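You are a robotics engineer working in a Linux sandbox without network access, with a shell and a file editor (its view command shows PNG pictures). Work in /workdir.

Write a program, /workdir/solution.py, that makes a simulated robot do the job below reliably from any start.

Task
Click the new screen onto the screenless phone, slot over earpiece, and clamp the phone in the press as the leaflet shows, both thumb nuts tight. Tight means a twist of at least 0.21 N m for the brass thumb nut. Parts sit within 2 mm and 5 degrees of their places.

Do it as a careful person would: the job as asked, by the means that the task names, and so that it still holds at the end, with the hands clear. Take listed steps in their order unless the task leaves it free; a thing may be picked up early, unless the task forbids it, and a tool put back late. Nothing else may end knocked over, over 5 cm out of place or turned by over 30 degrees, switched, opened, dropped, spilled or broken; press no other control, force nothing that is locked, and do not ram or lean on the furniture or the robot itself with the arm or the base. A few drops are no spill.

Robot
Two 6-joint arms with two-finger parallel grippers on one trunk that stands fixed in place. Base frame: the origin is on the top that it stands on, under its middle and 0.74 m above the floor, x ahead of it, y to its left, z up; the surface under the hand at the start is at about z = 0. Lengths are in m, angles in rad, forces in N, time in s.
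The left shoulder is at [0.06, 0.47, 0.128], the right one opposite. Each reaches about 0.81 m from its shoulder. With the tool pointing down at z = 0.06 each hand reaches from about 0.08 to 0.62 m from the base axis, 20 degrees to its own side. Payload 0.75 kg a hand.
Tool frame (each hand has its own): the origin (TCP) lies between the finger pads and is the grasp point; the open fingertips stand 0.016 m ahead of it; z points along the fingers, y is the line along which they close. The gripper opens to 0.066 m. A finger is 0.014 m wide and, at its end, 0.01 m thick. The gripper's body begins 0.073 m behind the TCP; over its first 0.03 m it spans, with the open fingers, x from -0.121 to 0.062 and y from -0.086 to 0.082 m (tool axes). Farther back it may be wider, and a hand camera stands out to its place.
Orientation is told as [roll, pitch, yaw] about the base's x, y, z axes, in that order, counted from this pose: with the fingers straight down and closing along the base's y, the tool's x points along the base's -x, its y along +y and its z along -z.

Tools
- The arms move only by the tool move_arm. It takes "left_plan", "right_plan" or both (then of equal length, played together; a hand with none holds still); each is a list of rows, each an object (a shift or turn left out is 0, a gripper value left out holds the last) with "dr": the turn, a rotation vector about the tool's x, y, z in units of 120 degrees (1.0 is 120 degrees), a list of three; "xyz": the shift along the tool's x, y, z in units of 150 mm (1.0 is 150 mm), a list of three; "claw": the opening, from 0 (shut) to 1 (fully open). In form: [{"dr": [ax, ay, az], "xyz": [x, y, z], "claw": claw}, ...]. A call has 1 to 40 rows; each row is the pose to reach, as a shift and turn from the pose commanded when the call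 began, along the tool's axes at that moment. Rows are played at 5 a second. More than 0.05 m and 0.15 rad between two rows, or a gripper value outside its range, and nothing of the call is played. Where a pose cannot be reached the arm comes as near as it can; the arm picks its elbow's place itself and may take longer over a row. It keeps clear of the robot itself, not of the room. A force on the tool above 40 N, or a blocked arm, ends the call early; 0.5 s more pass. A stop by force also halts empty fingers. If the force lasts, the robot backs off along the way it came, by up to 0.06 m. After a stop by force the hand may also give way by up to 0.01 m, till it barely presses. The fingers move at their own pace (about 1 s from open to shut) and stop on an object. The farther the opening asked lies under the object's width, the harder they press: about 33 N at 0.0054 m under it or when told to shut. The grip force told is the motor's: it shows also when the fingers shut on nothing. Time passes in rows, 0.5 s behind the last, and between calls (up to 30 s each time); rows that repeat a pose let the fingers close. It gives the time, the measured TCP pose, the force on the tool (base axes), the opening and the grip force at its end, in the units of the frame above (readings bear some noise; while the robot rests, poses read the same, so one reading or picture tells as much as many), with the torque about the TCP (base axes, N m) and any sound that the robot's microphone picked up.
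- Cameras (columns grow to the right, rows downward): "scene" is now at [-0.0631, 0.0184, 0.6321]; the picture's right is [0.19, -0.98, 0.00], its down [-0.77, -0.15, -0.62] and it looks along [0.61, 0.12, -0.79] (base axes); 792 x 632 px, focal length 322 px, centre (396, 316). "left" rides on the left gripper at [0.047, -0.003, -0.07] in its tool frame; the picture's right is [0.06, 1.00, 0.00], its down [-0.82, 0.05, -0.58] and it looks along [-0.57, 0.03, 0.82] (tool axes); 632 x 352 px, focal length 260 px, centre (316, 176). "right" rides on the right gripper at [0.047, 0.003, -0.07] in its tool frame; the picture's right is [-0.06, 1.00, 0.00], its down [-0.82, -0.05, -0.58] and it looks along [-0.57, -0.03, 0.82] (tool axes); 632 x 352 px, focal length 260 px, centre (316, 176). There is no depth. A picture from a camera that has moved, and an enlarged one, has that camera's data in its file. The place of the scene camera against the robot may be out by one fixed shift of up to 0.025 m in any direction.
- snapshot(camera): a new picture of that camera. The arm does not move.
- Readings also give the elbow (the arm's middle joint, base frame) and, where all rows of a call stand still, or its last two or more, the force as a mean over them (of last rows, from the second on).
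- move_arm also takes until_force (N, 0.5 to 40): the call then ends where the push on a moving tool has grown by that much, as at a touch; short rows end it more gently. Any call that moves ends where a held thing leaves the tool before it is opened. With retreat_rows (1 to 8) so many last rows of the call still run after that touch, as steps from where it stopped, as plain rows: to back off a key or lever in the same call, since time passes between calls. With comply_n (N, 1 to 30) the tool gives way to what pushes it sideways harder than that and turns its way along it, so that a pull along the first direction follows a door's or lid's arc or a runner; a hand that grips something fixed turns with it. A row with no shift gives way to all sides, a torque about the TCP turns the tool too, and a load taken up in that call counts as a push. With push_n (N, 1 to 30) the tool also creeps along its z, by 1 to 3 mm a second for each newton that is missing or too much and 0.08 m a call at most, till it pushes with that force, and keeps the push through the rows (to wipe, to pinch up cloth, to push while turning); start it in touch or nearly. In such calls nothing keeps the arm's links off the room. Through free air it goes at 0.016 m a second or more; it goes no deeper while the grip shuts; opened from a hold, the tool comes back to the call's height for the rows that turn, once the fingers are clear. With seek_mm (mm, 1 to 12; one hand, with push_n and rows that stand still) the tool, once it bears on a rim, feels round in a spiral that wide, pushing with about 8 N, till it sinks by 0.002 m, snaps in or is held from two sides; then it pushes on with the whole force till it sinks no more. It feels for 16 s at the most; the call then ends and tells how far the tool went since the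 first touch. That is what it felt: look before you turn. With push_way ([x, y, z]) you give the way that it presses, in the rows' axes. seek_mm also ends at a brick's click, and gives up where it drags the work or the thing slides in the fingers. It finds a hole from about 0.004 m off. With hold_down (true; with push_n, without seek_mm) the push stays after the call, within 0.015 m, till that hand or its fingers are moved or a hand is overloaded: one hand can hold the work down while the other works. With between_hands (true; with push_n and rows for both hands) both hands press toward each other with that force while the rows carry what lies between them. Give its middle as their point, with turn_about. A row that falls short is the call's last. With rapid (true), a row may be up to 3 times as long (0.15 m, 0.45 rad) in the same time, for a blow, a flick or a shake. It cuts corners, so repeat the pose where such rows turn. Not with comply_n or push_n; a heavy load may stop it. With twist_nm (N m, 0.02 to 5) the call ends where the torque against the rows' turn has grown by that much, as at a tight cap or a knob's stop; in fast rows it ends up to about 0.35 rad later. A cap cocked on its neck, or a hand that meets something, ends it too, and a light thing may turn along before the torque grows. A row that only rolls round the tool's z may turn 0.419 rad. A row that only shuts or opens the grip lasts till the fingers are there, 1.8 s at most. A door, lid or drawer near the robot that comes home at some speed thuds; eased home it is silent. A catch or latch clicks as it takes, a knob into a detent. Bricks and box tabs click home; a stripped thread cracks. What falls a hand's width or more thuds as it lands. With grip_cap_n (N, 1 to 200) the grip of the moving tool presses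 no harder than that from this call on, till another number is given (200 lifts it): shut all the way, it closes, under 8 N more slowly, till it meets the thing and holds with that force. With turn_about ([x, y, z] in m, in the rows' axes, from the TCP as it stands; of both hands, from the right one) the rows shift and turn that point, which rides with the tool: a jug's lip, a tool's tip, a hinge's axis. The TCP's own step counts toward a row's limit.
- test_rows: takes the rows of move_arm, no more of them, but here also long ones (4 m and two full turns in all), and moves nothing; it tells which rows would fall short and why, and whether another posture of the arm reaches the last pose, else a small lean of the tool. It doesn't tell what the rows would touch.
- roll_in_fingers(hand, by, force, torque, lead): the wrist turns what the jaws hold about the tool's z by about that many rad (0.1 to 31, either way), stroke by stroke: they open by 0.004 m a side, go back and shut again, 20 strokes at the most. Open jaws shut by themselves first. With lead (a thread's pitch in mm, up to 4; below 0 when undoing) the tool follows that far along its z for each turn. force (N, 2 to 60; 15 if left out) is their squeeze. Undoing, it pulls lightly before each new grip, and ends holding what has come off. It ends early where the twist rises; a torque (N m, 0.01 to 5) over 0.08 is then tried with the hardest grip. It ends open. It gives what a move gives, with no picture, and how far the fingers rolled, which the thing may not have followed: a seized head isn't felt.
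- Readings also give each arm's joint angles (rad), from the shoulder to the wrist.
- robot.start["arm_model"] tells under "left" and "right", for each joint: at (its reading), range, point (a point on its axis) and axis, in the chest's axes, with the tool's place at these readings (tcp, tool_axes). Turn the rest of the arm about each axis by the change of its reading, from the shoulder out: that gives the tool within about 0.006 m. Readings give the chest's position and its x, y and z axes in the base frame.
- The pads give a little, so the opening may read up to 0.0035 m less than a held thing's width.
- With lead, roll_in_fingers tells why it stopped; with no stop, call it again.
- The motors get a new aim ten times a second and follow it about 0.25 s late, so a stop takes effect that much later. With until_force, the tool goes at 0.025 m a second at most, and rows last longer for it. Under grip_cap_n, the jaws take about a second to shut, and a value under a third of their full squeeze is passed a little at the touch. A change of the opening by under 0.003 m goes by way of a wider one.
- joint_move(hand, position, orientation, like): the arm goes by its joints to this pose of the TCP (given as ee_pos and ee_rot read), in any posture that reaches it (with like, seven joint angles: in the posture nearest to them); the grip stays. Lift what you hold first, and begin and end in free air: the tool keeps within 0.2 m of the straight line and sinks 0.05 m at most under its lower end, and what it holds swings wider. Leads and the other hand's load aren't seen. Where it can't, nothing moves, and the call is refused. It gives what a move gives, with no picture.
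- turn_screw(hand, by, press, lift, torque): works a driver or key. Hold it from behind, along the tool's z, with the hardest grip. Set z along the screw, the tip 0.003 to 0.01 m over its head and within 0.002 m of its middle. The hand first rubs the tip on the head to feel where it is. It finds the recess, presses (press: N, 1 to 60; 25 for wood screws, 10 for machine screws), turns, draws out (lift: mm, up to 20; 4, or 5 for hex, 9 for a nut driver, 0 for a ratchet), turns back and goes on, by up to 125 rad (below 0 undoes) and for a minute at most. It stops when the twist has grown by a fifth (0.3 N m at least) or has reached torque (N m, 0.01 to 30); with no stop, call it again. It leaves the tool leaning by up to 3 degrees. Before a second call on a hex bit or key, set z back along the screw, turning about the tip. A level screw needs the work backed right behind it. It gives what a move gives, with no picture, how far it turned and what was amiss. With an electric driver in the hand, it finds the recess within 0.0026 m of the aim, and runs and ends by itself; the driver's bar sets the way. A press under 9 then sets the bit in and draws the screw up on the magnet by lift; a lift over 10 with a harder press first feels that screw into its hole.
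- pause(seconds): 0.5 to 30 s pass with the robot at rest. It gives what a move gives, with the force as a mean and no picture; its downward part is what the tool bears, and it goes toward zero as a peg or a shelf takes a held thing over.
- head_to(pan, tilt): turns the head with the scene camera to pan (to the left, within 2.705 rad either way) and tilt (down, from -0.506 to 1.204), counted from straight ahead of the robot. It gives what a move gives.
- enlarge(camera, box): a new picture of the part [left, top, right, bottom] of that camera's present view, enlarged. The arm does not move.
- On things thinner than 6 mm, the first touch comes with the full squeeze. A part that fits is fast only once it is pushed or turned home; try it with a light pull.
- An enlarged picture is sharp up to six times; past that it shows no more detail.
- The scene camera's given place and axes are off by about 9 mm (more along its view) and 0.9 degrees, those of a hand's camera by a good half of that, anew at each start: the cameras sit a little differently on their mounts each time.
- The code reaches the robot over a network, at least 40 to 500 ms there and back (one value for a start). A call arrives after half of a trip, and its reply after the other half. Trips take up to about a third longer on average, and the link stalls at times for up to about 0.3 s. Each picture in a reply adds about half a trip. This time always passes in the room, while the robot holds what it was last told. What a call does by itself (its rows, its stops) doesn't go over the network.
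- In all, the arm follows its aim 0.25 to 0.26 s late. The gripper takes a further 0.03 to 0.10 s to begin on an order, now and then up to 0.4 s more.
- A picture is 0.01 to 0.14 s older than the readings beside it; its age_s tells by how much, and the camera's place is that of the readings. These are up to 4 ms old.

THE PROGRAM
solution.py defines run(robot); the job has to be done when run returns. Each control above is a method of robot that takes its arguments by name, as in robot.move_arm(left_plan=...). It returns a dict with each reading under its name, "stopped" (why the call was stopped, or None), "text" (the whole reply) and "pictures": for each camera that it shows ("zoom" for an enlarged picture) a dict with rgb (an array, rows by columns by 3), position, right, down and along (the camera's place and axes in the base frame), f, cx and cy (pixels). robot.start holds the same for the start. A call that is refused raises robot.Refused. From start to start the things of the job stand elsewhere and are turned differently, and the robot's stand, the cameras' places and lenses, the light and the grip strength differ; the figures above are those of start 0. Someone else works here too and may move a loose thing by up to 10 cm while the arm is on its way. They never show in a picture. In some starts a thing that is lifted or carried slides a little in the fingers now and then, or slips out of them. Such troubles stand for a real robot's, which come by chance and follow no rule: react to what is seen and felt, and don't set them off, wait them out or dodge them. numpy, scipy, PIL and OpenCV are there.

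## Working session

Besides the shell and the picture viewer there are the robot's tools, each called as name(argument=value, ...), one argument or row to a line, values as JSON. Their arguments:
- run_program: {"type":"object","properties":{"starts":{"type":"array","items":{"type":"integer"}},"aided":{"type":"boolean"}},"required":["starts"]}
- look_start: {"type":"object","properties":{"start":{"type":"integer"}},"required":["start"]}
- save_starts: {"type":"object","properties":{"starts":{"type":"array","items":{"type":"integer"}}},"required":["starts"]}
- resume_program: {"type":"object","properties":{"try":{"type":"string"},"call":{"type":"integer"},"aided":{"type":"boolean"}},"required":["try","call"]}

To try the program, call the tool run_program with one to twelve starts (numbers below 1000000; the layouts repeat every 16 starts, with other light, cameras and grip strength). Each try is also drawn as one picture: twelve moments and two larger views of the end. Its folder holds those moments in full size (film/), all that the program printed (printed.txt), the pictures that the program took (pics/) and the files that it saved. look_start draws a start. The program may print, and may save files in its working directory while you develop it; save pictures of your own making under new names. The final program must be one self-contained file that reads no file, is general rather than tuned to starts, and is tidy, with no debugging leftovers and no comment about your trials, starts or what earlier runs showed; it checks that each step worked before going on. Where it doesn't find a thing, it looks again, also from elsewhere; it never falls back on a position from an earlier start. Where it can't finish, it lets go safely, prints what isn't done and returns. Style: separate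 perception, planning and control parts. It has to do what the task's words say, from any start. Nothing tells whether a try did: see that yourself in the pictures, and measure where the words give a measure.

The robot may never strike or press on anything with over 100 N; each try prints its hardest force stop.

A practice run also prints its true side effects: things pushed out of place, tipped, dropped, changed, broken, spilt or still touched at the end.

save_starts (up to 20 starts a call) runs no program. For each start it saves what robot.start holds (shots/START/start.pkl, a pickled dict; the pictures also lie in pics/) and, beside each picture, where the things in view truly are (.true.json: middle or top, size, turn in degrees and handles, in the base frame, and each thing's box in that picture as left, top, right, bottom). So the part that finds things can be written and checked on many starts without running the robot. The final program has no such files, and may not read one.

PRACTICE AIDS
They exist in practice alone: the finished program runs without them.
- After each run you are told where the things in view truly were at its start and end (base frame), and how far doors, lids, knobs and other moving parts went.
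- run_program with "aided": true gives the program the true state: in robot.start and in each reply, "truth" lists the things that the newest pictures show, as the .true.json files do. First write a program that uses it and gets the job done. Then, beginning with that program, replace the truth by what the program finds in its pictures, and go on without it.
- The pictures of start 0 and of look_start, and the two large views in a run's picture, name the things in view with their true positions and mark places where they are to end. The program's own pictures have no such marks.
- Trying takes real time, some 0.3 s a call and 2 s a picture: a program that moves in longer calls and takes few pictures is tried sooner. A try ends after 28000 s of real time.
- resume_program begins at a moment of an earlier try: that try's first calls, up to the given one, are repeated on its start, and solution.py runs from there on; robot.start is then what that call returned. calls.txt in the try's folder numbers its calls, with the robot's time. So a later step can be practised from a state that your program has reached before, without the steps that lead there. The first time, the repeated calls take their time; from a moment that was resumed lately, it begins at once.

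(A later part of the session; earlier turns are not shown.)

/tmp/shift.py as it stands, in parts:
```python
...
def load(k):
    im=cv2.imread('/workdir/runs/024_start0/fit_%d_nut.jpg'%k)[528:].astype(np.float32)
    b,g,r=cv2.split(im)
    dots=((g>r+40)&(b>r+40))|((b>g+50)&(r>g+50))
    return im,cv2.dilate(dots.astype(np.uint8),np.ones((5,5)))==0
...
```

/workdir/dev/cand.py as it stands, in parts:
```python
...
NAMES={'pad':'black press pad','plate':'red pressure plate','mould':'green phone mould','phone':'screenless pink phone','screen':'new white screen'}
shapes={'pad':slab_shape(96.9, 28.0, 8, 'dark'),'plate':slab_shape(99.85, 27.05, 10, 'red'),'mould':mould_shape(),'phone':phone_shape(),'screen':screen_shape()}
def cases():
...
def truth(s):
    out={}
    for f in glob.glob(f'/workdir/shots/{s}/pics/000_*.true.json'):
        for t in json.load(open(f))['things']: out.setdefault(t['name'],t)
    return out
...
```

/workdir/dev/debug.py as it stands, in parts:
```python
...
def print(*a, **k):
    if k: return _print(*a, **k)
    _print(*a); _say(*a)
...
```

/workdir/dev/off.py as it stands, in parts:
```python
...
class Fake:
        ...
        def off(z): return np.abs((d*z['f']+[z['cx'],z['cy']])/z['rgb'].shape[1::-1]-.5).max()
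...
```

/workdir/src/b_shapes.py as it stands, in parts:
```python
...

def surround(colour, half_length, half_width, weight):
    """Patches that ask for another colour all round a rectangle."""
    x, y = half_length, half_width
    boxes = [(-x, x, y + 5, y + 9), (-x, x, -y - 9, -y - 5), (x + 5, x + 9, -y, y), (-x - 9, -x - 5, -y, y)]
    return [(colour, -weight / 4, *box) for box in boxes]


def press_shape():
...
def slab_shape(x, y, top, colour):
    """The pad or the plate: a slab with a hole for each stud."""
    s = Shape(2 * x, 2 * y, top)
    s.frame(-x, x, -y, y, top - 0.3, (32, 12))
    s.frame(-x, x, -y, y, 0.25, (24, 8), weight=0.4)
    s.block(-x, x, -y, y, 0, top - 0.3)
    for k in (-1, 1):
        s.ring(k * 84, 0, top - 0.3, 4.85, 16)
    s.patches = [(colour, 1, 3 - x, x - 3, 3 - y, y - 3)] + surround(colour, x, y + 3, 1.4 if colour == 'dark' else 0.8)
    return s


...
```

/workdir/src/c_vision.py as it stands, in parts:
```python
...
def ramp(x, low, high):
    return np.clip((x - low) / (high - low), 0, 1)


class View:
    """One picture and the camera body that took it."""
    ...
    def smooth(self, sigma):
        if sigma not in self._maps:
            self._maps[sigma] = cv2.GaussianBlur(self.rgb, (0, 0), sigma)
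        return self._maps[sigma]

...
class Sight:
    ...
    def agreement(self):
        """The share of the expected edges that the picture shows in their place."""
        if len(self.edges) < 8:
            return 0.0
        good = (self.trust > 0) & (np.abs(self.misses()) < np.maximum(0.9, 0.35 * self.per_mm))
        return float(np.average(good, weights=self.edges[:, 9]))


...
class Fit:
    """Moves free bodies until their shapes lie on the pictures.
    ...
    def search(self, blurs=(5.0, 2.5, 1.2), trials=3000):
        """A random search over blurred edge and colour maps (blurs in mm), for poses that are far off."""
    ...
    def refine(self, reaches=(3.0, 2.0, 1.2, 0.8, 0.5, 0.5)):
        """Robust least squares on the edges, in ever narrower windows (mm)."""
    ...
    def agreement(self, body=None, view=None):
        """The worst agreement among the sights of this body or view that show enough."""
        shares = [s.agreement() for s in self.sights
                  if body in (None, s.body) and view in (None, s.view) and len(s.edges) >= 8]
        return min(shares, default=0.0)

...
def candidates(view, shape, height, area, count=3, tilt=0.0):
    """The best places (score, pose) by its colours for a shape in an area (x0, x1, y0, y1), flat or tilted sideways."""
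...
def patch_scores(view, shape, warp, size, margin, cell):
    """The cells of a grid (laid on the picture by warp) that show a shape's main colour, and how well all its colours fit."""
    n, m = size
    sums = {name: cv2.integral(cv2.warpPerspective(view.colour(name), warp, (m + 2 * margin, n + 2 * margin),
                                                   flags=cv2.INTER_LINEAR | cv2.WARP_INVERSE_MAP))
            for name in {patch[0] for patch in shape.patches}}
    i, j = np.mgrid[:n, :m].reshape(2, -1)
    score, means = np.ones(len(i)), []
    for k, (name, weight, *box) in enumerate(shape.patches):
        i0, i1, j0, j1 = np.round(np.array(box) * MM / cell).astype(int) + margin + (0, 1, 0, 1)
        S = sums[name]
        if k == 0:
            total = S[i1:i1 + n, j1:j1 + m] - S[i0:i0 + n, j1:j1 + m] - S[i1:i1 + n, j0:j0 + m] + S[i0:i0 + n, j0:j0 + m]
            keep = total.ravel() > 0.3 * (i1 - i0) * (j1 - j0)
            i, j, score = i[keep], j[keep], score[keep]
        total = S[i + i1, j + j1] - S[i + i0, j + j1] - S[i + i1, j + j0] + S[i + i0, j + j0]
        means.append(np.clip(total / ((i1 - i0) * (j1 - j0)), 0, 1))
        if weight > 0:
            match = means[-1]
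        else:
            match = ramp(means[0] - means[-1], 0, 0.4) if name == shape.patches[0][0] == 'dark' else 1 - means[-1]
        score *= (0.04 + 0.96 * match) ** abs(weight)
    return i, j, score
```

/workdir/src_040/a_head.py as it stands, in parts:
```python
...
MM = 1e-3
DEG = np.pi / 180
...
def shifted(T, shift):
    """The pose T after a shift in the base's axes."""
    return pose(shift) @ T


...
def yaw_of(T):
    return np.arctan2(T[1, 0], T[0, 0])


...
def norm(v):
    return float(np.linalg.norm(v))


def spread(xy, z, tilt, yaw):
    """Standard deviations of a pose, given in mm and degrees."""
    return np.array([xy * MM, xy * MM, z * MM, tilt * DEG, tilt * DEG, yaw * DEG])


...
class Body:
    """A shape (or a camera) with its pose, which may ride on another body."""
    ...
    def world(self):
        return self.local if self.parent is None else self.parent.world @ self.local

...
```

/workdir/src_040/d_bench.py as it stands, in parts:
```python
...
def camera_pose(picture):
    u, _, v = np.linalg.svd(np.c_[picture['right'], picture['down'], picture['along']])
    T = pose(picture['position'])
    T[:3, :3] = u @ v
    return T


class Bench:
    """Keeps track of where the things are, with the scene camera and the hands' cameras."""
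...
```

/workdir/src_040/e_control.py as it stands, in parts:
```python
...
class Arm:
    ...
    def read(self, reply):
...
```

```bash
cd /workdir; cat > /tmp/t.py <<'EOF'
__name__='x'
exec(open('/workdir/dev/cand.py').read())
old=View.colour
def mk(lo,hi):
    def colour(self,name):
        if name=='black' and name not in self._maps:
            r,g,b=np.moveaxis(self.smooth(0.7),2,0)+6; value=np.maximum(np.maximum(r,g),b); light=max(np.percentile(value,85),120)
            self._maps[name]=(ramp(np.log(value/light),np.log(hi),np.log(lo))*ramp(np.abs((r-b)/value),0.5,0.35)).astype(np.float32)
        return old(self,name)
    return colour
def ps(view, shape, warp, size, margin, cell):
    n, m = size
    S=cv2.integral(cv2.warpPerspective(view.colour('black'), warp, (m + 2 * margin, n + 2 * margin), flags=cv2.INTER_LINEAR | cv2.WARP_INVERSE_MAP))
    i, j = np.mgrid[:n, :m].reshape(2, -1); means=[]
    for k, (name, weight, *box) in enumerate(shape.patches):
        i0, i1, j0, j1 = np.round(np.array(box) * MM / cell).astype(int) + margin + (0, 1, 0, 1)
        if k == 0:
            total = S[i1:i1 + n, j1:j1 + m] - S[i0:i0 + n, j1:j1 + m] - S[i1:i1 + n, j0:j0 + m] + S[i0:i0 + n, j0:j0 + m]
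            keep = total.ravel() > 0.3 * (i1 - i0) * (j1 - j0)
            i, j = i[keep], j[keep]
        total = S[i + i1, j + j1] - S[i + i0, j + j1] - S[i + i1, j + j0] + S[i + i0, j + j0]
        means.append(np.clip(total / ((i1 - i0) * (j1 - j0)), 0, 1))
    return i,j,SC(np.array(means))
patch_scores=ps
cs=list(cases())
x,y=96.9,28
def boxes(g,w,split):
    b=[('black',1,3-x,x-3,3-y,y-3)]
    for a0,a1 in ([(-x,0),(0,x)] if split else [(-x,x)]):
        b+=[('black',-1,a0,a1,y+g,y+g+w),('black',-1,a0,a1,-y-g-w,-y-g)]
    return b+[('black',-1,x+5,x+9,-y,y),('black',-1,-x-9,-x-5,-y,y)]
for (lo,hi),g,w,split,top in [((0.12,0.6),8,4,0,.3),((0.12,0.6),8,4,1,.3),((0.12,0.6),4,8,1,.3),((0.12,0.6),8,4,1,.2)]:
    View.colour=mk(lo,hi); sh=shapes['pad']; sh.patches=boxes(g,w,split)
    SC=lambda m: np.prod((0.04+0.96*ramp(m[0]-m[1:],0,top)),axis=0)**(1.6/(len(m)-1))*ramp(m[0],0.1,0.4)
    out=[]
    for s,f in cs:
        p=load(f); v=View(p,Body('c',local=camera_pose(p))); t=truth(s)[NAMES['pad']]
        c=candidates(v,sh,10*MM,Bench.WHOLE_AREA,10)
        k=[i for i,(sc,T) in enumerate(c) if norm(T[:2,3]-t['centre'][:2])<0.05]
        out.append('%d:%s'%(s,'%d/%.1f/%d'%(k[0],c[k[0]][0],(yaw_of(c[k[0]][1])/DEG-t['yaw']+90)%180-90) if k else 'MISS'))
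    print(g,w,split,top,' '.join(out),flush=True)
EOF
python3 /tmp/t.py
```

```text
8 4 0 0.3 117:0/0.8/2 116:2/0.6/-33 115:0/0.8/0 114:0/0.9/-2 113:0/0.7/2 112:8/0.5/-10 108:0/0.8/2 104:0/0.7/-1 15:0/0.9/-1 14:0/0.8/-2 13:0/0.9/0 11:0/0.9/2 9:0/0.8/2 10:0/0.7/0 7:0/0.8/1 12:1/0.6/22 6:0/0.6/4 4:0/0.8/-23 3:4/0.5/-10 2:2/0.7/-2 1:0/0.5/7 0:2/0.6/-5 100:MISS 101:0/0.8/22 102:2/0.6/4 103:0/0.8/1 105:0/0.6/17 106:2/0.6/5 107:0/0.7/17 109:0/0.6/25 110:1/0.6/8 111:0/0.7/-1 118:1/0.7/-1 119:1/0.7/21 5:0/0.7/22 8:0/0.7/19
8 4 1 0.3 117:0/0.8/2 116:5/0.4/22 115:0/0.6/0 114:0/0.9/-2 113:0/0.7/2 112:1/0.6/0 108:0/0.8/2 104:0/0.6/-1 15:0/0.9/-1 14:0/0.7/3 13:0/0.9/0 11:0/0.8/2 9:0/0.8/2 10:0/0.6/0 7:0/0.8/1 12:1/0.4/-3 6:0/0.6/-1 4:1/0.6/-3 3:2/0.4/5 2:0/0.7/-2 1:0/0.5/2 0:3/0.5/15 100:MISS 101:2/0.5/12 102:1/0.6/-1 103:1/0.8/1 105:0/0.5/2 106:0/0.6/0 107:0/0.5/17 109:9/0.4/0 110:1/0.6/3 111:0/0.7/-1 118:1/0.7/-1 119:0/0.6/1 5:0/0.5/12 8:0/0.7/-1
4 8 1 0.3 117:0/0.7/2 116:4/0.4/22 115:0/0.6/5 114:0/0.8/-2 113:0/0.6/2 112:3/0.5/0 108:0/0.7/2 104:0/0.5/-1 15:0/0.7/-1 14:1/0.6/3 13:0/0.8/0 11:0/0.7/2 9:0/0.7/2 10:0/0.5/0 7:0/0.6/1 12:1/0.4/-3 6:0/0.6/-1 4:8/0.4/7 3:5/0.3/5 2:0/0.6/-2 1:0/0.4/2 0:3/0.4/15 100:MISS 101:2/0.5/12 102:1/0.5/4 103:1/0.7/1 105:4/0.4/2 106:0/0.5/5 107:0/0.5/17 109:MISS 110:1/0.5/3 111:0/0.5/-1 118:1/0.6/-1 119:4/0.5/1 5:0/0.5/12 8:0/0.6/-1
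8 4 1 0.2 117:0/1.0/-3 116:2/0.5/22 115:0/0.9/0 114:1/0.9/-2 113:0/1.0/-3 112:3/0.8/0 108:0/0.9/2 104:0/0.8/-1 15:0/1.0/-1 14:0/0.9/-2 13:0/1.0/0 11:0/1.0/2 9:0/0.9/2 10:0/0.8/0 7:0/1.0/1 12:1/0.7/-3 6:0/0.9/-1 4:5/0.6/-23 3:1/0.6/5 2:0/0.9/3 1:0/0.7/2 0:1/0.7/15 100:MISS 101:1/0.7/12 102:0/0.9/4 103:0/1.0/1 105:0/0.7/-3 106:0/0.9/5 107:0/0.7/2 109:8/0.6/0 110:0/0.8/3 111:0/1.0/-1 118:1/0.9/4 119:2/0.7/1 5:0/0.8/12 8:0/1.0/-1
```

```bash
cd /workdir; python3 - <<'EOF'
p='src/c_vision.py'; s=open(p).read()
s=s.replace("ramp(means[0] - means[-1], 0, 0.4)","ramp(means[0] - means[-1], 0, 0.3)")
open(p,'w').write(s)
p='src/b_shapes.py'; s=open(p).read()
s=s.replace('''def surround(colour, half_length, half_width, weight):
    """Patches that ask for another colour all round a rectangle."""
    x, y = half_length, half_width
    boxes = [(-x, x, y + 5, y + 9), (-x, x, -y - 9, -y - 5), (x + 5, x + 9, -y, y), (-x - 9, -x - 5, -y, y)]
    return [(colour, -weight / 4, *box) for box in boxes]
''','''def surround(colour, half_length, half_width, weight, pieces=1):
    """Patches that ask for another colour all round a rectangle, whose long sides may be cut in pieces."""
    x, y, cuts = half_length, half_width, np.linspace(-half_length, half_length, pieces + 1)
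    boxes = [(a, b, *side) for a, b in zip(cuts, cuts[1:]) for side in ((y + 5, y + 9), (-y - 9, -y - 5))]
    boxes += [(x + 5, x + 9, -y, y), (-x - 9, -x - 5, -y, y)]
    return [(colour, -weight / len(boxes), *box) for box in boxes]
''')
s=s.replace("surround(colour, x, y + 3, 1.4 if colour == 'dark' else 0.8)","surround(colour, x, y + 3, 1.4, pieces=2)")
open(p,'w').write(s)
EOF
python3 dev/cand.py pad plate; for r in runs/040_start117 runs/040_start104; do ls $r/pics | head -24 | tr '\n' ' '; grep -n "find\|press (" $r/log.txt | head -12; done
```

```text
117 R | pad rank 0 0.80/0.49 off 19 dyaw   2 | plate rank 0 1.00/0.57 off 14 dyaw   2
116 R | pad rank 8 0.39/0.78 off 48 dyaw -28 | plate rank 0 0.80/0.51 off 35 dyaw  -3
115 R | pad rank 0 0.64/0.52 off 37 dyaw   0 | plate rank 0 0.99/0.56 off 35 dyaw   0
114 R | pad rank 3 0.63/0.68 off 22 dyaw  -2 | plate rank 0 0.99/0.56 off 17 dyaw  -2
113 R | pad rank 0 0.77/0.53 off 11 dyaw  -3 | plate rank 0 0.99/0.56 off 13 dyaw  -3
112 R | pad rank 1 0.61/0.77 off 35 dyaw   0 | plate rank 0 0.98/0.56 off 40 dyaw   0
108 R | pad rank 0 0.66/0.62 off 24 dyaw   2 | plate rank 0 0.99/0.55 off 29 dyaw   2
104 R | pad rank 0 0.65/0.44 off  8 dyaw  -1 | plate rank 0 1.00/0.56 off  6 dyaw  -1
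 15 R | pad rank 0 0.69/0.58 off 12 dyaw  -1 | plate rank 0 1.00/0.55 off 14 dyaw  -1
 14 R | pad rank 0 0.63/0.49 off  5 dyaw  -2 | plate rank 0 1.00/0.54 off 10 dyaw  -2
 13 R | pad rank 0 0.70/0.47 off 18 dyaw   0 | plate rank 0 1.00/0.56 off 23 dyaw   0
 11 R | pad rank 0 0.68/0.41 off 11 dyaw   2 | plate rank 0 0.99/0.54 off 10 dyaw   2
  9 R | pad rank 0 0.65/0.59 off 22 dyaw   2 | plate rank 0 0.99/0.55 off 22 dyaw   2
 10 R | pad rank 0 0.65/0.47 off 28 dyaw   0 | plate rank 0 1.00/0.57 off 28 dyaw   0
  7 R | pad rank 0 0.70/0.51 off 29 dyaw   1 | plate rank 0 1.00/0.54 off 32 dyaw   1
 12 R | pad rank 0 0.60/0.54 off 25 dyaw  -3 | plate rank 0 0.88/0.56 off 24 dyaw  -3
  6 R | pad rank 0 0.66/0.37 off  9 dyaw  -1 | plate rank 0 0.99/0.57 off 13 dyaw  -1
  4 R | pad rank 1 0.67/0.74 off 49 dyaw -13 | plate rank 0 1.00/0.55 off 17 dyaw   2
  3 R | pad rank 2 0.49/0.54 off 33 dyaw   5 | plate rank 0 0.89/0.55 off 42 dyaw   0
  2 R | pad rank 0 0.77/0.64 off 13 dyaw  -2 | plate rank 0 0.99/0.56 off 13 dyaw  -2
  1 R | pad rank 0 0.58/0.41 off 23 dyaw   2 | plate rank 0 0.86/0.56 off 25 dyaw   2
  0 S | pad rank 1 0.56/0.64 off 22 dyaw  15 | plate rank 0 1.00/0.56 off 10 dyaw   0
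100 S | pad MISSED [0.53, 0.48, 0.45] | plate MISSED [0.93, 0.5, 0.5]
101 S | pad rank 0 0.69/0.52 off  3 dyaw  12 | plate rank 0 0.99/0.56 off 14 dyaw   2
102 S | pad rank 0 0.73/0.63 off  5 dyaw   4 | plate rank 0 1.00/0.56 off 14 dyaw  -1
103 S | pad rank 0 0.79/0.61 off 28 dyaw   1 | plate rank 0 1.00/0.56 off 28 dyaw   1
105 S | pad rank 0 0.57/0.46 off  7 dyaw  -3 | plate rank 0 0.99/0.55 off 12 dyaw  -3
106 S | pad rank 0 0.78/0.52 off 20 dyaw   5 | plate rank 0 1.00/0.55 off 21 dyaw   0
107 S | pad rank 0 0.60/0.45 off 29 dyaw  12 | plate rank 0 1.00/0.55 off 30 dyaw   2
109 S | pad rank 5 0.45/0.59 off 13 dyaw   0 | plate rank 0 0.99/0.56 off  8 dyaw   0
110 S | pad rank 0 0.61/0.52 off 10 dyaw   3 | plate rank 0 1.00/0.53 off 21 dyaw  -2
111 S | pad rank 0 0.80/0.41 off 31 dyaw  -1 | plate rank 0 1.00/0.55 off 28 dyaw  -1
118 S | pad rank 0 0.77/0.75 off 27 dyaw   4 | plate rank 0 0.99/0.56 off 23 dyaw  -1
119 S | pad rank 1 0.61/0.63 off 24 dyaw   1 | plate rank 0 1.00/0.54 off 26 dyaw   1
  5 S | pad rank 0 0.69/0.47 off 24 dyaw  12 | plate rank 0 0.99/0.56 off 27 dyaw   2
  8 S | pad rank 0 0.83/0.51 off 41 dyaw  -1 | plate rank 0 0.92/0.57 off 43 dyaw  -1
000_left.json 000_left.png 000_right.json 000_right.png 000_scene.json 000_scene.png 003_scene.json 003_scene.png 004_zoom.json 004_zoom.png 005_zoom.json 005_zoom.png 006_zoom.json 006_zoom.png 007_zoom.json 007_zoom.png 009_zoom.json 009_zoom.png 010_zoom.json 010_zoom.png 012_zoom.json 012_zoom.png 013_zoom.json 013_zoom.png 4:[  5   25s] find mould True (84.7 165.4 0.8 | 0.8 0.4 111.1) f.mould:1.00/228
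5:[  6   30s] find plate True (347.8 257.3 11.9 | 0.4 0.7 67.9) f.plate:0.99/152
6:[  8   43s] find pad True (273.6 289.7 8.9 | 0.5 0.2 68.1) f.pad:0.98/146
7:[  9   61s] find screen True (349.2 -296.9 17.6 | -0.5 -0.4 -83.1) f.screen:1.00/156
8:[ 10   71s] find phone True (266.4 -309.2 15.0 | -0.5 -0.4 -83.1) f.phone:1.00/222
9:[ 11   74s] find nut True (156.8 -65.2 0.6 | -0.5 0.2 -0.0) f.nut:1.00/81
10:[ 12   78s] find nut True (440.8 17.1 2.4 | -0.4 1.1 -0.0) f.nut:0.89/81
11:[ 12   78s]    press (298.4 -44.1 -1.3 | 0.1 -0.0 89.5)
43:[ 28  134s]        part moved (0.18 0.01 -0.04 | 0.28 -0.03 0.05) in press (-0.0 -0.1 77.0 | -0.6 0.3 -180.0) in hand (-5.7 0.1 -16.9 | 0.9 15.1 0.3)
47:[ 31  140s]        part moved (-0.31 -0.06 0.05 | -0.23 0.02 -0.07) in press (0.6 0.0 64.5 | 0.3 0.2 179.7) in hand (-6.0 0.1 -16.7 | 0.7 15.2 0.2)
51:[ 34  145s]        part moved (0.23 0.01 -0.03 | -0.05 -0.23 0.04) in press (0.9 0.1 52.7 | -0.1 0.9 179.9) in hand (-5.8 0.1 -16.8 | 0.6 14.9 0.2)
57:[ 39  153s]        part moved (0.09 -1.17 0.13 | -1.49 0.13 -0.10) in press (0.2 0.6 15.5 | -1.2 0.1 179.7) in hand (-13.5 0.1 -49.8 | -0.9 14.9 0.3)
000_left.json 000_left.png 000_right.json 000_right.png 000_scene.json 000_scene.png 004_scene.json 004_scene.png 005_zoom.json 005_zoom.png 006_zoom.json 006_zoom.png 007_zoom.json 007_zoom.png 008_zoom.json 008_zoom.png 010_zoom.json 010_zoom.png 011_zoom.json 011_zoom.png 013_zoom.json 013_zoom.png 014_zoom.json 014_zoom.png 4:[  5   23s] find mould True (147.3 48.1 -0.4 | -0.1 0.4 79.6) f.mould:1.00/228
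5:[  6   29s] find plate True (344.8 325.8 11.3 | 0.2 0.3 90.4) f.plate:1.00/152
6:[  7   38s] find pad True (263.0 325.5 10.7 | 0.4 0.1 90.5) f.pad:0.97/152
7:[  8   50s] find screen True (227.5 -244.9 17.9 | 0.3 -0.3 -100.4) f.screen:1.00/156
8:[  9   58s] find phone True (144.8 -231.1 14.0 | 0.3 -0.3 -100.4) f.phone:1.00/222
9:[ 10   66s] find nut True (419.7 64.5 3.7 | -0.7 0.6 -0.0) f.nut:0.94/81
10:[ 11   71s] find nut True (382.7 -11.4 1.4 | -0.1 0.2 -0.0) f.nut:0.99/81
11:[ 11   71s]    press (261.7 6.2 -0.5 | -0.1 -0.1 89.4)
41:[ 25  117s]        part moved (-0.09 0.13 0.39 | -0.30 0.28 -0.07) in press (-0.7 0.6 75.9 | -0.8 1.0 -179.8) in hand (-4.8 0.1 -16.0 | -0.1 -0.2 0.3)
45:[ 28  124s]        part moved (0.05 -0.02 -0.07 | -0.10 -0.03 -0.03) in press (-0.6 -0.8 65.4 | 0.3 -0.1 179.7) in hand (-4.8 0.1 -16.0 | -0.2 -0.2 0.3)
49:[ 31  129s]        part moved (0.16 -0.10 -0.25 | -0.01 -0.39 0.09) in press (0.7 -0.1 55.2 | -0.4 0.6 179.9) in hand (-4.6 0.0 -16.3 | -0.2 -0.6 0.4)
55:[ 36  138s]        part moved (-0.19 -0.77 -0.40 | -0.84 0.41 -0.59) in press (-0.1 0.4 14.1 | -0.8 0.1 179.8) in hand (-4.3 -0.1 -52.1 | -1.1 -0.2 0.5)
```

```bash
cd /workdir; cat > /tmp/t.py <<'EOF'
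exec(open('/workdir/dev/off.py').read())
seen=set()
for r in sorted(glob.glob('/workdir/runs/0[2-4]*_start*'),reverse=True):
    s=int(r.split('start')[1])
    f=sorted(glob.glob(r+'/pics/00[1-4]_scene.png')); z=sorted(glob.glob(r+'/pics/00[2-6]_zoom.png'))
    if s in seen or not f or not z: continue
    seen.add(s)
    p=load(f[0]); cam=Body('c',local=camera_pose(p)); v=View(p,cam); zv=View(load(z[0]),cam)
    press=Body('press',press_shape()); c=candidates(v,press.shape,0,Bench.PRESS_AREA,4)
    press.local=c[0][1]; t0=time.time()
    fit=Fit([(zv,press)],{press:spread(12,18,0.8,4)},[]).search((6,3,1.5)).refine()
    line='%3d cand %.2f first %.2f z %.1f |'%(s,c[0][0],fit.agreement(),press.world[2,3]*1e3); T=press.local
    ray=(cam.world-T)[:3,3]; ray/=norm(ray)
    for d in [ray*0.012,-ray*0.012,(0.004,0,0),(-0.004,0,0),(0,0,0.004),(0,0,-0.004)]:
        press.local=shifted(T,d)
        f2=Fit([(zv,press)],{press:spread(12,18,0.8,4)},[]).refine()
        line+=' %.2f/%.1f'%(f2.agreement(),press.world[2,3]*1e3)
    print(line,'%.1fs'%(time.time()-t0),flush=True)
EOF
python3 /tmp/t.py
```

```text
117 cand 0.87 first 0.95 z 10.5 | 0.95/10.5 0.95/10.5 0.86/11.1 0.65/7.1 0.89/10.6 0.78/9.0 0.8s
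116 cand 0.76 first 0.27 z -4.2 | 0.29/-0.5 0.29/-9.3 0.28/-5.4 0.27/-4.3 0.28/-4.0 0.27/-6.1 0.7s
115 cand 0.88 first 0.92 z -9.9 | 0.92/-9.8 0.92/-9.8 0.85/-9.4 0.69/-12.8 0.80/-6.9 0.91/-9.8 0.7s
114 cand 0.94 first 0.38 z 21.1 | 0.33/28.6 0.39/17.2 0.35/44.4 0.34/8.4 0.40/17.8 0.34/27.1 0.7s
113 cand 0.87 first 0.96 z 10.8 | 0.96/10.8 0.96/10.8 0.83/12.3 0.61/4.7 0.82/12.3 0.72/8.8 0.7s
112 cand 0.86 first 0.94 z 11.2 | 0.95/11.4 0.97/11.1 0.82/13.4 0.65/7.9 0.83/13.4 0.94/10.7 0.9s
108 cand 0.85 first 0.92 z 6.7 | 0.94/7.0 0.92/6.7 0.93/7.0 0.67/2.8 0.94/7.0 0.92/6.7 0.7s
104 cand 0.87 first 0.91 z 3.7 | 0.92/3.7 0.91/3.7 0.83/4.1 0.56/0.4 0.91/3.7 0.76/3.2 0.7s
 15 cand 0.87 first 0.91 z 3.7 | 0.90/3.9 0.90/3.8 0.78/6.1 0.65/0.5 0.78/5.1 0.91/3.4 0.7s
 14 cand 0.84 first 0.95 z 22.8 | 0.95/22.8 0.95/22.8 0.82/23.2 0.61/19.1 0.82/23.4 0.92/22.6 0.7s
 13 cand 0.87 first 0.94 z 7.1 | 0.94/7.1 0.93/7.1 0.80/8.0 0.60/0.9 0.83/7.7 0.71/4.8 0.7s
 11 cand 0.90 first 0.37 z 11.7 | 0.37/21.2 0.35/8.7 0.36/16.0 0.37/12.0 0.35/20.8 0.36/6.1 0.7s
  9 cand 0.83 first 0.97 z 9.7 | 0.97/10.0 0.97/9.8 0.85/11.4 0.58/3.8 0.86/11.4 0.97/9.8 0.7s
 10 cand 0.92 first 0.82 z -9.5 | 0.81/-9.4 0.82/-9.5 0.76/-8.4 0.52/-14.9 0.72/-7.9 0.69/-11.1 0.7s
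  7 cand 0.89 first 0.92 z 18.1 | 0.92/18.3 0.92/18.1 0.83/19.9 0.68/13.8 0.92/18.3 0.92/18.1 0.7s
 12 cand 0.78 first 0.93 z 25.4 | 0.93/25.4 0.80/25.5 0.85/26.4 0.59/19.4 0.79/25.8 0.74/24.3 0.7s
  6 cand 0.92 first 0.82 z 15.6 | 0.83/15.9 0.82/15.6 0.73/17.9 0.54/10.5 0.84/15.9 0.82/15.6 0.7s
  4 cand 0.85 first 0.95 z 15.6 | 0.97/16.1 0.94/14.5 0.89/14.8 0.65/12.7 0.96/15.3 0.95/15.9 0.7s
  3 cand 0.86 first 0.90 z 5.8 | 0.90/5.6 0.90/5.6 0.78/8.3 0.60/3.1 0.77/8.3 0.76/4.0 0.7s
  2 cand 0.81 first 0.44 z 14.2 | 0.43/19.1 0.42/15.2 0.29/13.4 0.38/7.5 0.39/26.8 0.44/18.9 0.7s
  1 cand 0.71 first 0.96 z 28.0 | 0.97/28.2 0.96/28.0 0.86/28.9 0.58/22.2 0.97/28.2 0.80/26.4 0.7s
```

```bash
cd /workdir; sed -n 1,42p runs/040_start117/log.txt | cut -c1-210; head -14 runs/040_start116/calls.txt | cut -c1-150; head -8 runs/040_start114/calls.txt | cut -c1-150
```

```text
[  0    5s] left mount (-7.13 -1.56 0.10 | -0.29 -0.05 -0.03)
[  0    5s] right mount (-0.31 -4.85 -0.98 | 0.15 -0.02 0.22)
[  0    5s] === step 0 look at the bench
[  5   25s] find mould True (84.7 165.4 0.8 | 0.8 0.4 111.1) f.mould:1.00/228
[  6   30s] find plate True (347.8 257.3 11.9 | 0.4 0.7 67.9) f.plate:0.99/152
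[  8   43s] find pad True (273.6 289.7 8.9 | 0.5 0.2 68.1) f.pad:0.98/146
[  9   61s] find screen True (349.2 -296.9 17.6 | -0.5 -0.4 -83.1) f.screen:1.00/156
[ 10   71s] find phone True (266.4 -309.2 15.0 | -0.5 -0.4 -83.1) f.phone:1.00/222
[ 11   74s] find nut True (156.8 -65.2 0.6 | -0.5 0.2 -0.0) f.nut:1.00/81
[ 12   78s] find nut True (440.8 17.1 2.4 | -0.4 1.1 -0.0) f.nut:0.89/81
[ 12   78s]    press (298.4 -44.1 -1.3 | 0.1 -0.0 89.5)
[ 12   78s]    mould (84.7 165.4 6.7 | 1.4 -0.5 111.1)
[ 12   78s]    plate (348.3 257.4 14.0 | 0.0 0.0 67.9)
[ 12   78s]    pad (273.2 289.2 14.0 | 0.0 0.0 68.1)
[ 12   78s]    screen (349.7 -297.3 14.0 | 0.0 0.0 -83.1)
[ 12   78s]    phone (266.1 -308.9 14.0 | 0.0 0.0 -83.1)
[ 12   78s]    nut (157.9 -65.5 0.0 | 0.0 0.0 0.0)
[ 12   78s]    nut (441.7 17.1 0.0 | 0.0 0.0 0.0)
[ 13   83s]     l travel/get_ready 21 rows; at (298.7 85.2 159.7 | -0.1 0.2 -90.1) lag [ 0.5  5.9 -7.9 -0.4  6.5 -1.7] F [-0.4, 0.6, -0.9] Tz -0.02 gap 66.2
[ 14   98s] align  True {} hand moved (-0.01 0.01 3.71 | -1.72 -1.99 2.28) err (-0.01 0.01 3.71 | -1.72 -1.99 2.28)
[ 14   98s]        c.press:0.68/243 c.screen:0.76/156 c.phone:0.78/222 c.nut:0.75/81
[ 14   98s] === saved state 1 at call 14
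[ 14   98s] === step 1 put the mould on the studs
[ 14   98s] plan mould ('1.43', 'left', 'grasp', '(-0.2 0.0 14.5 | 0.0 -15.0 0.0)', 'goal', '(321.1 -33.5 14.0 | 0.0 0.0 -90.5)')
[ 15  106s]     l travel/pick 14 rows; at (108.9 177.6 81.2 | -1.3 -14.5 -68.6) lag [-2.8 -3.1  2.8 -3.8  1.9 -0.7] F [-1.4, 1.3, 0.3] Tz -0.02 gap 66.2
[ 16  109s] part mould True {} hand moved (-0.77 0.48 -11.18 | 1.40 -0.31 0.09) err (-0.55 -1.69 -8.91 | 1.73 -2.12 2.41)
[ 16  109s]        c.mould:0.90/99
[ 16  109s]        tip in part [-3.4   0.23 69.31]
[ 17  111s]     l go/pick 6 rows; at (108.5 175.7 38.2 | -1.7 -14.6 -68.5) lag [-3.5  4.  -0.1  5.8 -5.8 -7.5] F [-0.4, -1.0, -2.1] Tz -0.05 gap 66.2
[ 18  112s] part mould True {} hand moved (-0.04 -2.06 -1.18 | 0.28 0.07 0.30) err (-0.14 -4.05 -8.96 | 1.85 -1.97 2.64)
[ 18  112s]        c.mould:0.96/103
[ 18  112s]        tip in part [ 0.39 -1.96 16.43]
[ 19  113s]     l go/pick 6 rows; at (108.0 175.5 23.9 | -1.5 -14.5 -68.0) lag [-0.1 -5.4 -6.7  0.2 13.6  7.5] F [-1.3, 6.6, 10.8] Tz 0.14 gap 66.2
[ 20  114s]     l nudge/settle 3 rows; at (108.1 175.6 24.1 | -1.7 -14.7 -68.0) lag [ -2.1  -2.6 -10.6   5.   13.5  -0.7] F [-1.2, 2.7, 9.6] Tz 0.14 gap 66.2
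[ 21  116s]     l nudge/settle 3 rows; at (108.1 175.6 24.1 | -1.7 -14.7 -67.9) lag [ 0.3 -9.9 -0.1 -0.9  4.   9.2] F [-1.0, 7.6, 8.6] Tz 0.14 gap 66.2
[ 22  117s]     l nudge/settle 3 rows; at (108.1 175.6 24.1 | -1.7 -14.6 -67.9) lag [-0.4 -9.1 -1.4  1.7  6.3  5.8] F [-2.6, 7.7, 10.9] Tz 0.16 gap 66.2
[ 23  118s]     l grip/pick/attempt 1 rows; at (111.2 175.5 24.0 | -1.4 -14.9 -68.4) lag [-9.  -7.8 -0.3 -4.  -0.3 -7.4] F [2.3, 4.4, 4.3] Tz -0.08 gap 51.5
[ 24  124s]     l travel/carry 22 rows; at (238.5 -35.2 77.5 | 0.1 -15.3 -90.7) lag [ 1.   0.3  2.6 -0.3 -2.3 -3.4] F [0.0, -0.5, -1.0] Tz 0.0 gap 51.5
[ 25  126s] held mould True c.mould:0.92/99 moved (0.50 3.09 -0.33 | 0.62 -0.18 0.33) in hand (-5.9 0.1 -16.8 | 0.6 15.2 0.2)
[ 26  129s]     l go/bring_over 10 rows; at (321.3 -34.2 93.2 | -0.6 -15.0 -90.5) lag [-0.1 -0.6 -1.1 -2.2  3.5  2. ] F [-0.9, 1.3, -1.7] Tz -0.01 gap 51.5
[ 28  134s] stack mould True {} hand moved (-0.58 0.44 -0.09 | 1.05 0.20 -0.18) err (-1.61 -0.43 -1.72 | -0.12 -1.62 2.13)
[ 28  134s]        c.press:1.00/13 c.mould:0.91/99 f.press:0.71/159 f.mould:0.98/164
1 2.8 s joint_move
2 3.9 s joint_move
3 4.0 s snapshot
4 4.6 s enlarge
5 5.7 s enlarge
6 7.5 s enlarge
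7 9.1 s enlarge
8 11.1 s enlarge
9 12.5 s enlarge
10 13.7 s enlarge
11 15.1 s enlarge
12 28.1 s enlarge
13 31.0 s enlarge
14 32.2 s enlarge
1 3.3 s joint_move
2 5.0 s joint_move
3 5.1 s snapshot
4 6.2 s enlarge
5 7.3 s enlarge
6 8.6 s enlarge
7 9.9 s enlarge
8 11.6 s enlarge
```

```bash
cd /workdir; sed -n 1,350p src/e_control.py
```

```text
# =============================================================================
# Control
# =============================================================================

DOWN = np.diag([-1.0, 1.0, -1.0, 1.0])
JOINTS = [0, 1, 3, 4, 5, 6]
WAIST, SHOULDER, FOREARM, PITCH, ROLL = 0, 1, 3, 4, 5
TRAVEL_HEIGHT = 0.115


class Chain:
    """The kinematics of one arm."""

    def __init__(self, start, side):
        model, chest = start['arm_model'][side], np.array(start['chest position'])
        self.at = np.array(model['at'])[JOINTS]
        self.limits = np.array(model['range'])[JOINTS]
        self.points = np.array(model['point'])[JOINTS] + chest
        self.axes = np.array(model['axis'])[JOINTS]
        self.axes /= np.linalg.norm(self.axes, axis=1, keepdims=True)
        self.home = pose(model['tcp'] + chest, Rotation.from_matrix(np.array(model['tool_axes']).T).as_rotvec())
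        self.shoulder = self.points[SHOULDER]
        self.clockwise = -np.sign(self.axes[ROLL, 2])
        self.wrist = apply(inv(self.home), self.points[PITCH])

    def forward(self, q):
        """The tool's pose and its Jacobian, in the tool's axes."""
        T, points, axes = np.eye(4), [], []
        for point, axis, angle in zip(self.points, self.axes, q - self.at):
            points.append(apply(T, point))
            axes.append(T[:3, :3] @ axis)
            turn = pose(turn=axis * angle)
            turn[:3, 3] = point - turn[:3, :3] @ point
            T = T @ turn
        T, axes = T @ self.home, np.array(axes)
        return T, np.vstack([(np.cross(axes, T[:3, 3] - points) @ T[:3, :3]).T, (axes @ T[:3, :3]).T])

    def pose(self, q):
        return self.forward(q)[0]

    def inverse(self, T, q=None):
        q = self.guess(T) if q is None else q.copy()
        for _ in range(30):
            now, J = self.forward(q)
            miss = between(now, T)
            if norm(miss) < 1e-6:
                break
            step = np.linalg.solve(J.T @ J + 1e-5 * np.eye(6), J.T @ miss)
            q += step * min(1, 0.4 / np.abs(step).max())
        return q

    def guess(self, T):
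        """The start posture, with the waist and the roll turned toward a pose."""
        (x0, y0), (x1, y1) = (self.points[PITCH] - self.shoulder)[:2], (apply(T, self.wrist) - self.shoulder)[:2]
        swing = wrap(np.arctan2(y1, x1) - np.arctan2(y0, x0))
        q = self.at.copy()
        q[WAIST] += swing * np.sign(self.axes[WAIST, 2])
        q[ROLL] = wrap(q[ROLL] - self.clockwise * (yaw_of(T) - yaw_of(self.home) - swing))
        return q

    def stretch(self, T):
        """The distance from the shoulder to the wrist with the tool at a pose."""
        return norm(apply(T, self.wrist) - self.shoulder)

    def radius(self, q):
        return norm((self.pose(q)[:3, 3] - self.shoulder)[:2])


class HandError:
    """Learns how the true hand differs from its reading: by joint offsets, a shift, and a local rest."""

    OFFSETS = np.array([0.012, 0.012, 0.012, 0.025, 0.025, 0.04])
    LOCAL, OLD, NEW = spread(2, 2, 0.7, 0.7), spread(1.5, 1.5, 0.6, 0.6), spread(0.02, 0.02, 0.01, 0.01)

    def __init__(self, chain):
        self.chain = chain
        self.places, self.errors, self.weights = [], [], None

    def describe(self, q):
        T, J = self.chain.forward(q)
        return q, np.c_[J * self.OFFSETS, np.vstack([T[:3, :3].T * 5 * MM, np.zeros((3, 3))])]

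    def covariance(self, a, b):
        return a[1] @ b[1].T + np.exp(-(norm(a[0] - b[0]) / 0.5) ** 2) * np.diag(self.LOCAL ** 2)

    def learn(self, q, error):
        older = [k for k, place in enumerate(self.places) if norm(place[0] - q) > 0.06][-25:]
        self.places = [self.places[k] for k in older] + [self.describe(q)]
        self.errors = [self.errors[k] for k in older] + [error]
        K = np.block([[self.covariance(a, b) for b in self.places] for a in self.places])
        noise = np.concatenate([self.OLD] * len(older) + [self.NEW])
        self.weights = np.linalg.solve(K + np.diag(noise ** 2), np.concatenate(self.errors))

    def at(self, q):
        if not self.places:
            return np.zeros(6)
        here = self.describe(q)
        return np.hstack([self.covariance(here, place) for place in self.places]) @ self.weights


class Arm:
    """Moves one soft arm so that its true hand comes to the pose asked for.

    The joints sag, stick and then jump. Each aim therefore leads its joint by
    the friction, and fine moves are repeated until the readings are right.
    """

    JUMP, BIAS = 0.002, np.array([3, 6, 6, 5, 5, 4]) * 1e-3
    PUSHING = 18.0

    def __init__(self, robot, side, sounds):
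        self.robot, self.side, self.sounds = robot, side, sounds
        self.chain = Chain(robot.start, side)
        self.error = HandError(self.chain)
        self.hand = Body('hand', gripper_shape())
        self.blades = [Body('blade', blade_shape(k), parent=self.hand) for k in (-1, 1)]
        self.bulk = [self.hand] + self.blades
        self.q = np.array(robot.start[side + '_joint angles'])[JOINTS]
        self.reply = None
        self.read(robot.start)
        self.aim, self.bias, self.load = self.q.copy(), np.zeros(6), 0.0
        self.camera = Body('camera', parent=self.hand)
        self.camera.put(camera_pose(robot.start['pictures'][side]))
        self.mount = self.camera.local
        self.finger_views = []
        self.calibrate_camera(View(robot.start['pictures'][side], self.camera))
        self.parked = False

    # ----- readings -----

    def read(self, reply):
        if reply is not self.reply:
            self.sounds += re.findall('[a-z]+', reply.get('heard') or '')
        self.reply = reply
        turn = Rotation.from_euler('xyz', reply[self.side + '_ee_rot']).as_rotvec()
        self.q = self.chain.inverse(pose(reply[self.side + '_ee_pos'], turn) @ DOWN,
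                                    np.array(reply[self.side + '_joint angles'])[JOINTS])
        self.gap = reply[self.side + '_finger_gap']
        self.hand.local = self.true_pose(self.q)
        for k, blade in zip((-1, 1), self.blades):
            blade.local = pose((0, k * self.gap / 2, 0))

    def true_pose(self, q):
        return moved(self.chain.pose(q), self.error.at(q))

    def joints_for(self, T, near=None):
        q = self.chain.inverse(T, near)
        for _ in range(3):
            q = self.chain.inverse(T @ inv(moved(np.eye(4), self.error.at(q))), q)
        return q

    def learn(self):
        """Take the hand's present, measured pose as true."""
        self.error.learn(self.q, between(self.chain.pose(self.q), self.hand.world))

    def picture(self):
        return View(self.robot.snapshot(camera=self.side)['pictures'][self.side], self.camera)

    def calibrate_camera(self, view):
        """Find how the camera sits on the hand, from the fingers that it sees."""
        fingers = [Body('finger', finger_shape(k), blade.local, self.hand) for k, blade in zip((-1, 1), self.blades)]
        self.finger_views += [(view, finger) for finger in fingers]
        self.camera.local = self.mount
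        Fit(self.finger_views, {self.camera: spread(4.5, 5, 0.35, 0.35)}, []).search((4, 2, 1)).refine()

    # ----- moves -----

    def sag(self, q):
        T = self.chain.pose(q)
        outward = (T[:3, 3] - self.chain.shoulder)[:2]
        lean = T[:2, 2] @ outward / norm(outward)
        shoulder = (42 + 6.5 * self.load) * norm(outward) - 2.5
        return np.array([0, shoulder, 8.5 + 0.8 * self.load, 0, 8 * lean, 0]) * 1e-3 + self.bias

    def friction(self, q):
        return np.array([2.3, 3.5 + 23 * self.chain.radius(q), 7.5, 3.5, 4, 4]) * 1e-3

    def command(self, control, **arguments):
        try:
            self.read(control(**arguments))
        except self.robot.Refused as refusal:
            raise Trouble('the %s arm refused a move (%s)' % (self.side, refusal))

    def play(self, aims, claw=None, **options):
        """Send joint aims as rows. Tells whether they ran to their end; a stop is a trouble unless the options ask for one."""
        self.parked = False
        for k in range(0, len(aims), 40):
            origin, rows = self.chain.pose(self.aim), []
            for aim in aims[k:k + 40]:
                step = between(origin, self.chain.pose(aim))
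                rows.append({'xyz': (step[:3] / 0.15).tolist(), 'dr': (step[3:] / (120 * DEG)).tolist()})
            if claw is not None:
                rows[0]['claw'] = claw
            self.command(self.robot.move_arm, **{self.side + '_plan': rows}, **options)
            self.aim = aim
            stop = self.reply['stopped'] or ('out of reach' in self.reply['text'] and 'out of reach')
            if stop:
                self.rest()
                demand(options, 'the %s arm was %s' % (self.side, stop.split(';')[0]))
                return False
        return True

    def move_by_joints(self, aim):
        """Set the aim outright. Rows only shift it."""
        T = self.chain.pose(aim)
        self.command(self.robot.joint_move, hand=self.side, position=T[:3, 3].tolist(),
                     orientation=Rotation.from_matrix((T @ DOWN)[:3, :3]).as_euler('xyz').tolist(),
                     like=list(self.reply[self.side + '_joint angles']))
        self.aim = aim

    def rest(self):
        """After a stop, whose place is not told: aim so that the arm stays where it is."""
        self.aim = self.q.copy()
        self.move_by_joints(self.q - self.sag(self.q))

    def spaced(self, aims, stride):
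        """The aims with others between them, so that no row is too long."""
        out, last = [], self.aim
        for aim in aims:
            step = between(self.chain.pose(last), self.chain.pose(aim))
            count = int(max(norm(step[:3]) / stride, norm(step[3:]) / 0.12, np.abs(aim - last).max() / 0.12)) + 1
            out += [last + (aim - last) * (k + 1) / count for k in range(count)]
            last = aim
        return out

    def follow(self, way, stride, claw=None, rest=True, **options):
        """Go along joint readings. At the end the aim lets the joints rest, unless they are to push on."""
        aims, anchor, sense = [], self.q, np.zeros(6)
        for q in way:
            moves = np.abs(q - anchor) > 0.0012
            sense, anchor = np.where(moves, np.sign(q - anchor), sense), np.where(moves, q, anchor)
            aims.append(q - self.sag(q) + sense * self.friction(q))
        last = way[-1] - self.sag(way[-1]) if rest else aims[-1]
        self.play(self.spaced(aims, stride) + [aims[-1], last], claw, **options)

    def line(self, start, target, stride):
        """Joint readings along the straight way from a posture to a pose."""
        origin, way = self.true_pose(start), [start]
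        step = between(origin, target)
        count = int(max(norm(step[:3]) / stride, norm(step[3:]) / 0.1)) + 1
        for k in range(count):
            way.append(self.joints_for(moved(origin, step * (k + 1) / count), way[-1]))
        return way[1:]

    def go(self, *targets, stride=14 * MM, **options):
        """Go straight to each pose in turn."""
        way = [self.q]
        for target in targets:
            way += self.line(way[-1], target, stride)
        self.follow(way[1:], 30 * MM, **options)

    def travel(self, *targets, claw=None, lack=lambda T: TRAVEL_HEIGHT - T[2, 3]):
        """Up, over the poses and clear of the mast, and down to the last. lack(pose) tells how much higher the way must lie."""
        def lifted(T):
            return raised(T, max(lack(T), 0))

        up = self.line(self.q, lifted(self.hand.world), 10 * MM)
        tops = [self.joints_for(lifted(T)) for T in targets]
        across = [up[-1]]
        for goal in [self.clear_of_mast(q) for q in across + tops] + tops[-1:]:
            across += list(np.linspace(across[-1], goal, int(np.abs(goal - across[-1]).max() / 0.02) + 2)[1:])
        across = [self.joints_for(lifted(self.true_pose(q)), q) for q in self.thinned(across)]
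        self.follow(self.thinned([self.q] + up) + across + self.line(tops[-1], targets[-1], 20 * MM), 45 * MM, claw)

    def thinned(self, way):
        """The way after its first posture, with as few rows as a calm pace allows."""
        out = [way[0]]
        for q, after in zip(way[1:], way[2:]):
            step = between(self.chain.pose(out[-1]), self.chain.pose(after))
            if norm(step[:3]) > 32 * MM or norm(step[3:]) > 0.115:
                out.append(q)
        return out[1:] + [way[-1]]

    def clear_of_mast(self, q):
        q = q.copy()
        while norm(self.chain.pose(q)[:2, 3]) < 0.21:
            q[WAIST] -= 0.02
        return q

    def park(self):
        """Go out of the way, to where the arm hides nothing."""
        if not self.parked:
            place = pose((0.3, self.chain.shoulder[1], 0.22)) @ DOWN
            if self.hand.world[2, 3] < 0.2:
                self.travel(place)
            self.move_by_joints(self.chain.inverse(place))
            self.parked = True

    def nudge(self, miss):
        """Lessen miss(q), a vector in m, with the joints that promise most for their jumps."""
        now = miss(self.q)
        J = np.array([miss(self.q + 1e-3 * unit) - now for unit in np.eye(6)]).T / 1e-3
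        options = []
        for chosen in list(product((False, True), repeat=6))[1:]:
            step, part = np.zeros(6), J[:, chosen]
            step[list(chosen)] = -np.linalg.solve(part.T @ part + 4e-4 * np.eye(sum(chosen)), part.T @ now)
            if np.all(np.abs(step[list(chosen)]) > 0.0013):
                options.append((norm(now + J @ step) ** 2 + norm(part * self.JUMP) ** 2, step))
        if options:
            step = min(options, key=lambda option: option[0])[1]
            goal = self.q + step
            self.follow([goal], 30 * MM)
            self.bias = np.clip(self.bias + 0.2 * (step != 0) * np.clip(self.q - goal, -0.005, 0.005), -self.BIAS, self.BIAS)

    def settle(self, miss, good, tries):
        """Nudge until good(miss) holds, but do not keep pushing on something."""
        for _ in range(tries):
            if good(miss(self.q)) or norm(self.reply[self.side + '_force']) > self.PUSHING:
                return
            self.nudge(miss)

    def by_shoulder(self, q, height):
        """The posture that lies higher by the shoulder's turn alone."""
        return q - np.eye(6)[SHOULDER] * height / self.chain.radius(q)

    def sink(self, depth, **options):
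        """Go down by the shoulder alone, while the other joints stick where they are."""
        self.follow([self.by_shoulder(self.q, -depth * k) for k in (0.3, 0.65, 1)], 30 * MM, **options)

    def wipe(self, shift, force):
        """Press down on what is just below, and keep pressing along a level shift."""
        way = self.line(self.q, shifted(self.hand.world, shift), max(3.5 * MM, norm(shift) / 26))
        down = -self.chain.pose(self.aim)[2, :3]
        self.follow([self.q] * 9 + way, 30 * MM, push_n=force, push_way=down.tolist())
        self.rest()

    @property
    def wound(self):
        """How far the wrist is rolled from its middle, clockwise from above."""
        return self.chain.clockwise * self.q[ROLL]

    @property
    def roll_lag(self):
        """How far the wrist's roll trails its aim, clockwise from above."""
        return self.chain.clockwise * self.aim[ROLL] - self.wound

    def roll_to(self, angle, gap=None, **options):
        """Turn the hand about its own axis, after opening to a gap if one is given. Tells whether it got there."""
        turn = np.eye(6)[ROLL] * (self.chain.clockwise * angle - self.aim[ROLL])
        aims = list(np.linspace(self.aim, self.aim + turn, int(norm(turn) / 0.4) + 2))
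        return self.play(aims if gap else aims[1:], gap and gap / FULL_GAP, **options)

    def grip(self, gap):
        """Open to a gap, or shut with 0."""
        self.play([self.aim], claw=min(gap / FULL_GAP, 1.0))
```

```bash
cd /workdir; cat > /tmp/t.py <<'EOF'
import re,glob,numpy as np
from scipy.spatial.transform import Rotation as R
np.set_printoptions(precision=2,suppress=True,linewidth=200)
seen=set(); data={}
for r in sorted(glob.glob('/workdir/runs/0[2-4]*_start*'),reverse=True):
    s=int(r.split('start')[1])
    try: L=open(r+'/log.txt').read().split('=== saved state 1')[0]
    except: continue
    f=re.findall(r'find (\w+) True \((.*?) \| (.*?)\) f\.\w+:([\d.]+)',L)
    pr=re.search(r'   press \((.*?) \|',L)
    if s in seen or len(f)<6 or not pr: continue
    seen.add(s); rows=[]
    for n,p,a,ag in f:
        p=np.array(p.split(),float); nz=R.from_euler('xyz',np.array(a.split(),float),degrees=True).as_matrix()[:,2]
        rows.append((n,p,np.degrees([-nz[1],nz[0]])))
    data[s]=(rows,np.array(pr.group(1).split(),float))
res={}
for s,(rows,pr) in data.items():
    t=np.array([t for n,p,t in rows if n!='nut' and np.abs(t).max()<2.5]); m=np.radians(np.median(t,axis=0))
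    line='%3d tilt %s sd %s |'%(s,np.degrees(m),t.std(axis=0))
    for n,p,_ in rows:
        h=0 if n in('nut','mould') else 14
        e=p[2]-h-(m[0]*(p[1]-pr[1])-m[1]*(p[0]-pr[0])); line+=' %s %4.1f'%(n[:3],e); res.setdefault(n,[]).append(e)
    print(line,'press after',pr[2])
for n in res: print(n,np.median(res[n]),1.48*np.median(np.abs(np.array(res[n])-np.median(res[n]))))
EOF
python3 /tmp/t.py
```

```text
117 tilt [-0.46  0.54] sd [0.22 0.08] | mou  0.5 pla  0.8 pad -2.7 scr  2.1 pho -1.4 nut -0.9 nut  4.2 press after -1.3
116 tilt [ 0.87 -0.96] sd [0.1  0.09] | mou -0.9 pla -2.4 scr  1.6 pho -1.9 nut -0.6 nut  1.1 press after 0.6
115 tilt [0.16 0.79] sd [0.16 0.31] | mou -0.9 pla -2.1 pad -0.0 scr  2.2 pho -1.3 nut  2.4 nut  1.0 press after 0.4
114 tilt [-0.31 -0.37] sd [0.13 0.05] | mou 11.9 pla  0.8 pad -1.8 scr  2.3 pho -0.7 nut  1.8 nut -0.1 press after -0.3
113 tilt [0.64 0.82] sd [0.13 0.25] | mou -0.2 pla -1.6 pad -1.8 scr  2.5 pho -1.1 nut -1.3 nut -0.7 press after -0.2
112 tilt [ 0.67 -0.4 ] sd [0.11 0.23] | mou  6.3 pla -2.7 pad -1.8 scr  2.3 pho -1.0 nut  3.3 nut  0.4 press after 0.3
108 tilt [ 0.36 -0.66] sd [0.11 0.15] | mou  7.1 pla -1.8 pad -1.9 scr  2.8 pho -0.1 nut  4.1 nut  4.9 press after 0.6
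104 tilt [-0.35 -0.03] sd [0.11 0.25] | mou -0.1 pla -0.8 pad -1.4 scr  2.4 pho -1.4 nut  4.0 nut  1.2 press after -0.5
 15 tilt [-0.14  0.11] sd [0.05 0.24] | mou  8.9 pla  0.2 pad -1.0 scr  1.9 pho -1.2 nut  1.8 press after -0.6
 14 tilt [-0.37  0.33] sd [0.01 0.22] | mou  7.3 pla -0.9 pad  5.3 scr  1.6 pho -1.6 nut -1.6 nut -2.6 press after -0.3
  9 tilt [ 0.49 -0.1 ] sd [0.08 0.25] | mou  7.2 pla -1.0 scr  1.8 pho -1.2 nut  0.7 nut  3.4 press after 0.0
 10 tilt [0.44 0.37] sd [0.7 0.4] | mou  9.1 pla -2.8 pad  3.3 scr  2.9 pho -0.7 nut  2.4 nut  1.0 press after -0.7
  7 tilt [-0.32 -1.16] sd [0.57 0.33] | mou  2.2 pla -0.4 pad  1.7 scr  2.0 pho -1.1 nut  2.4 nut  2.3 press after -0.1
 12 tilt [0.5  0.43] sd [0.14 0.19] | mou  6.0 pla -2.4 pad -2.6 scr  3.8 pho  0.2 nut  4.7 nut  4.8 press after 0.8
mould 6.15138978768616 5.165816592613116
plate -1.3329272745030463 1.4374781286554672
pad -1.555322503396562 1.1561981390144247
screen 2.2265972153596363 0.4210507717823987
phone -1.1345546022494162 0.39948013294179713
nut 1.80562664226971 2.4191865271935895
```

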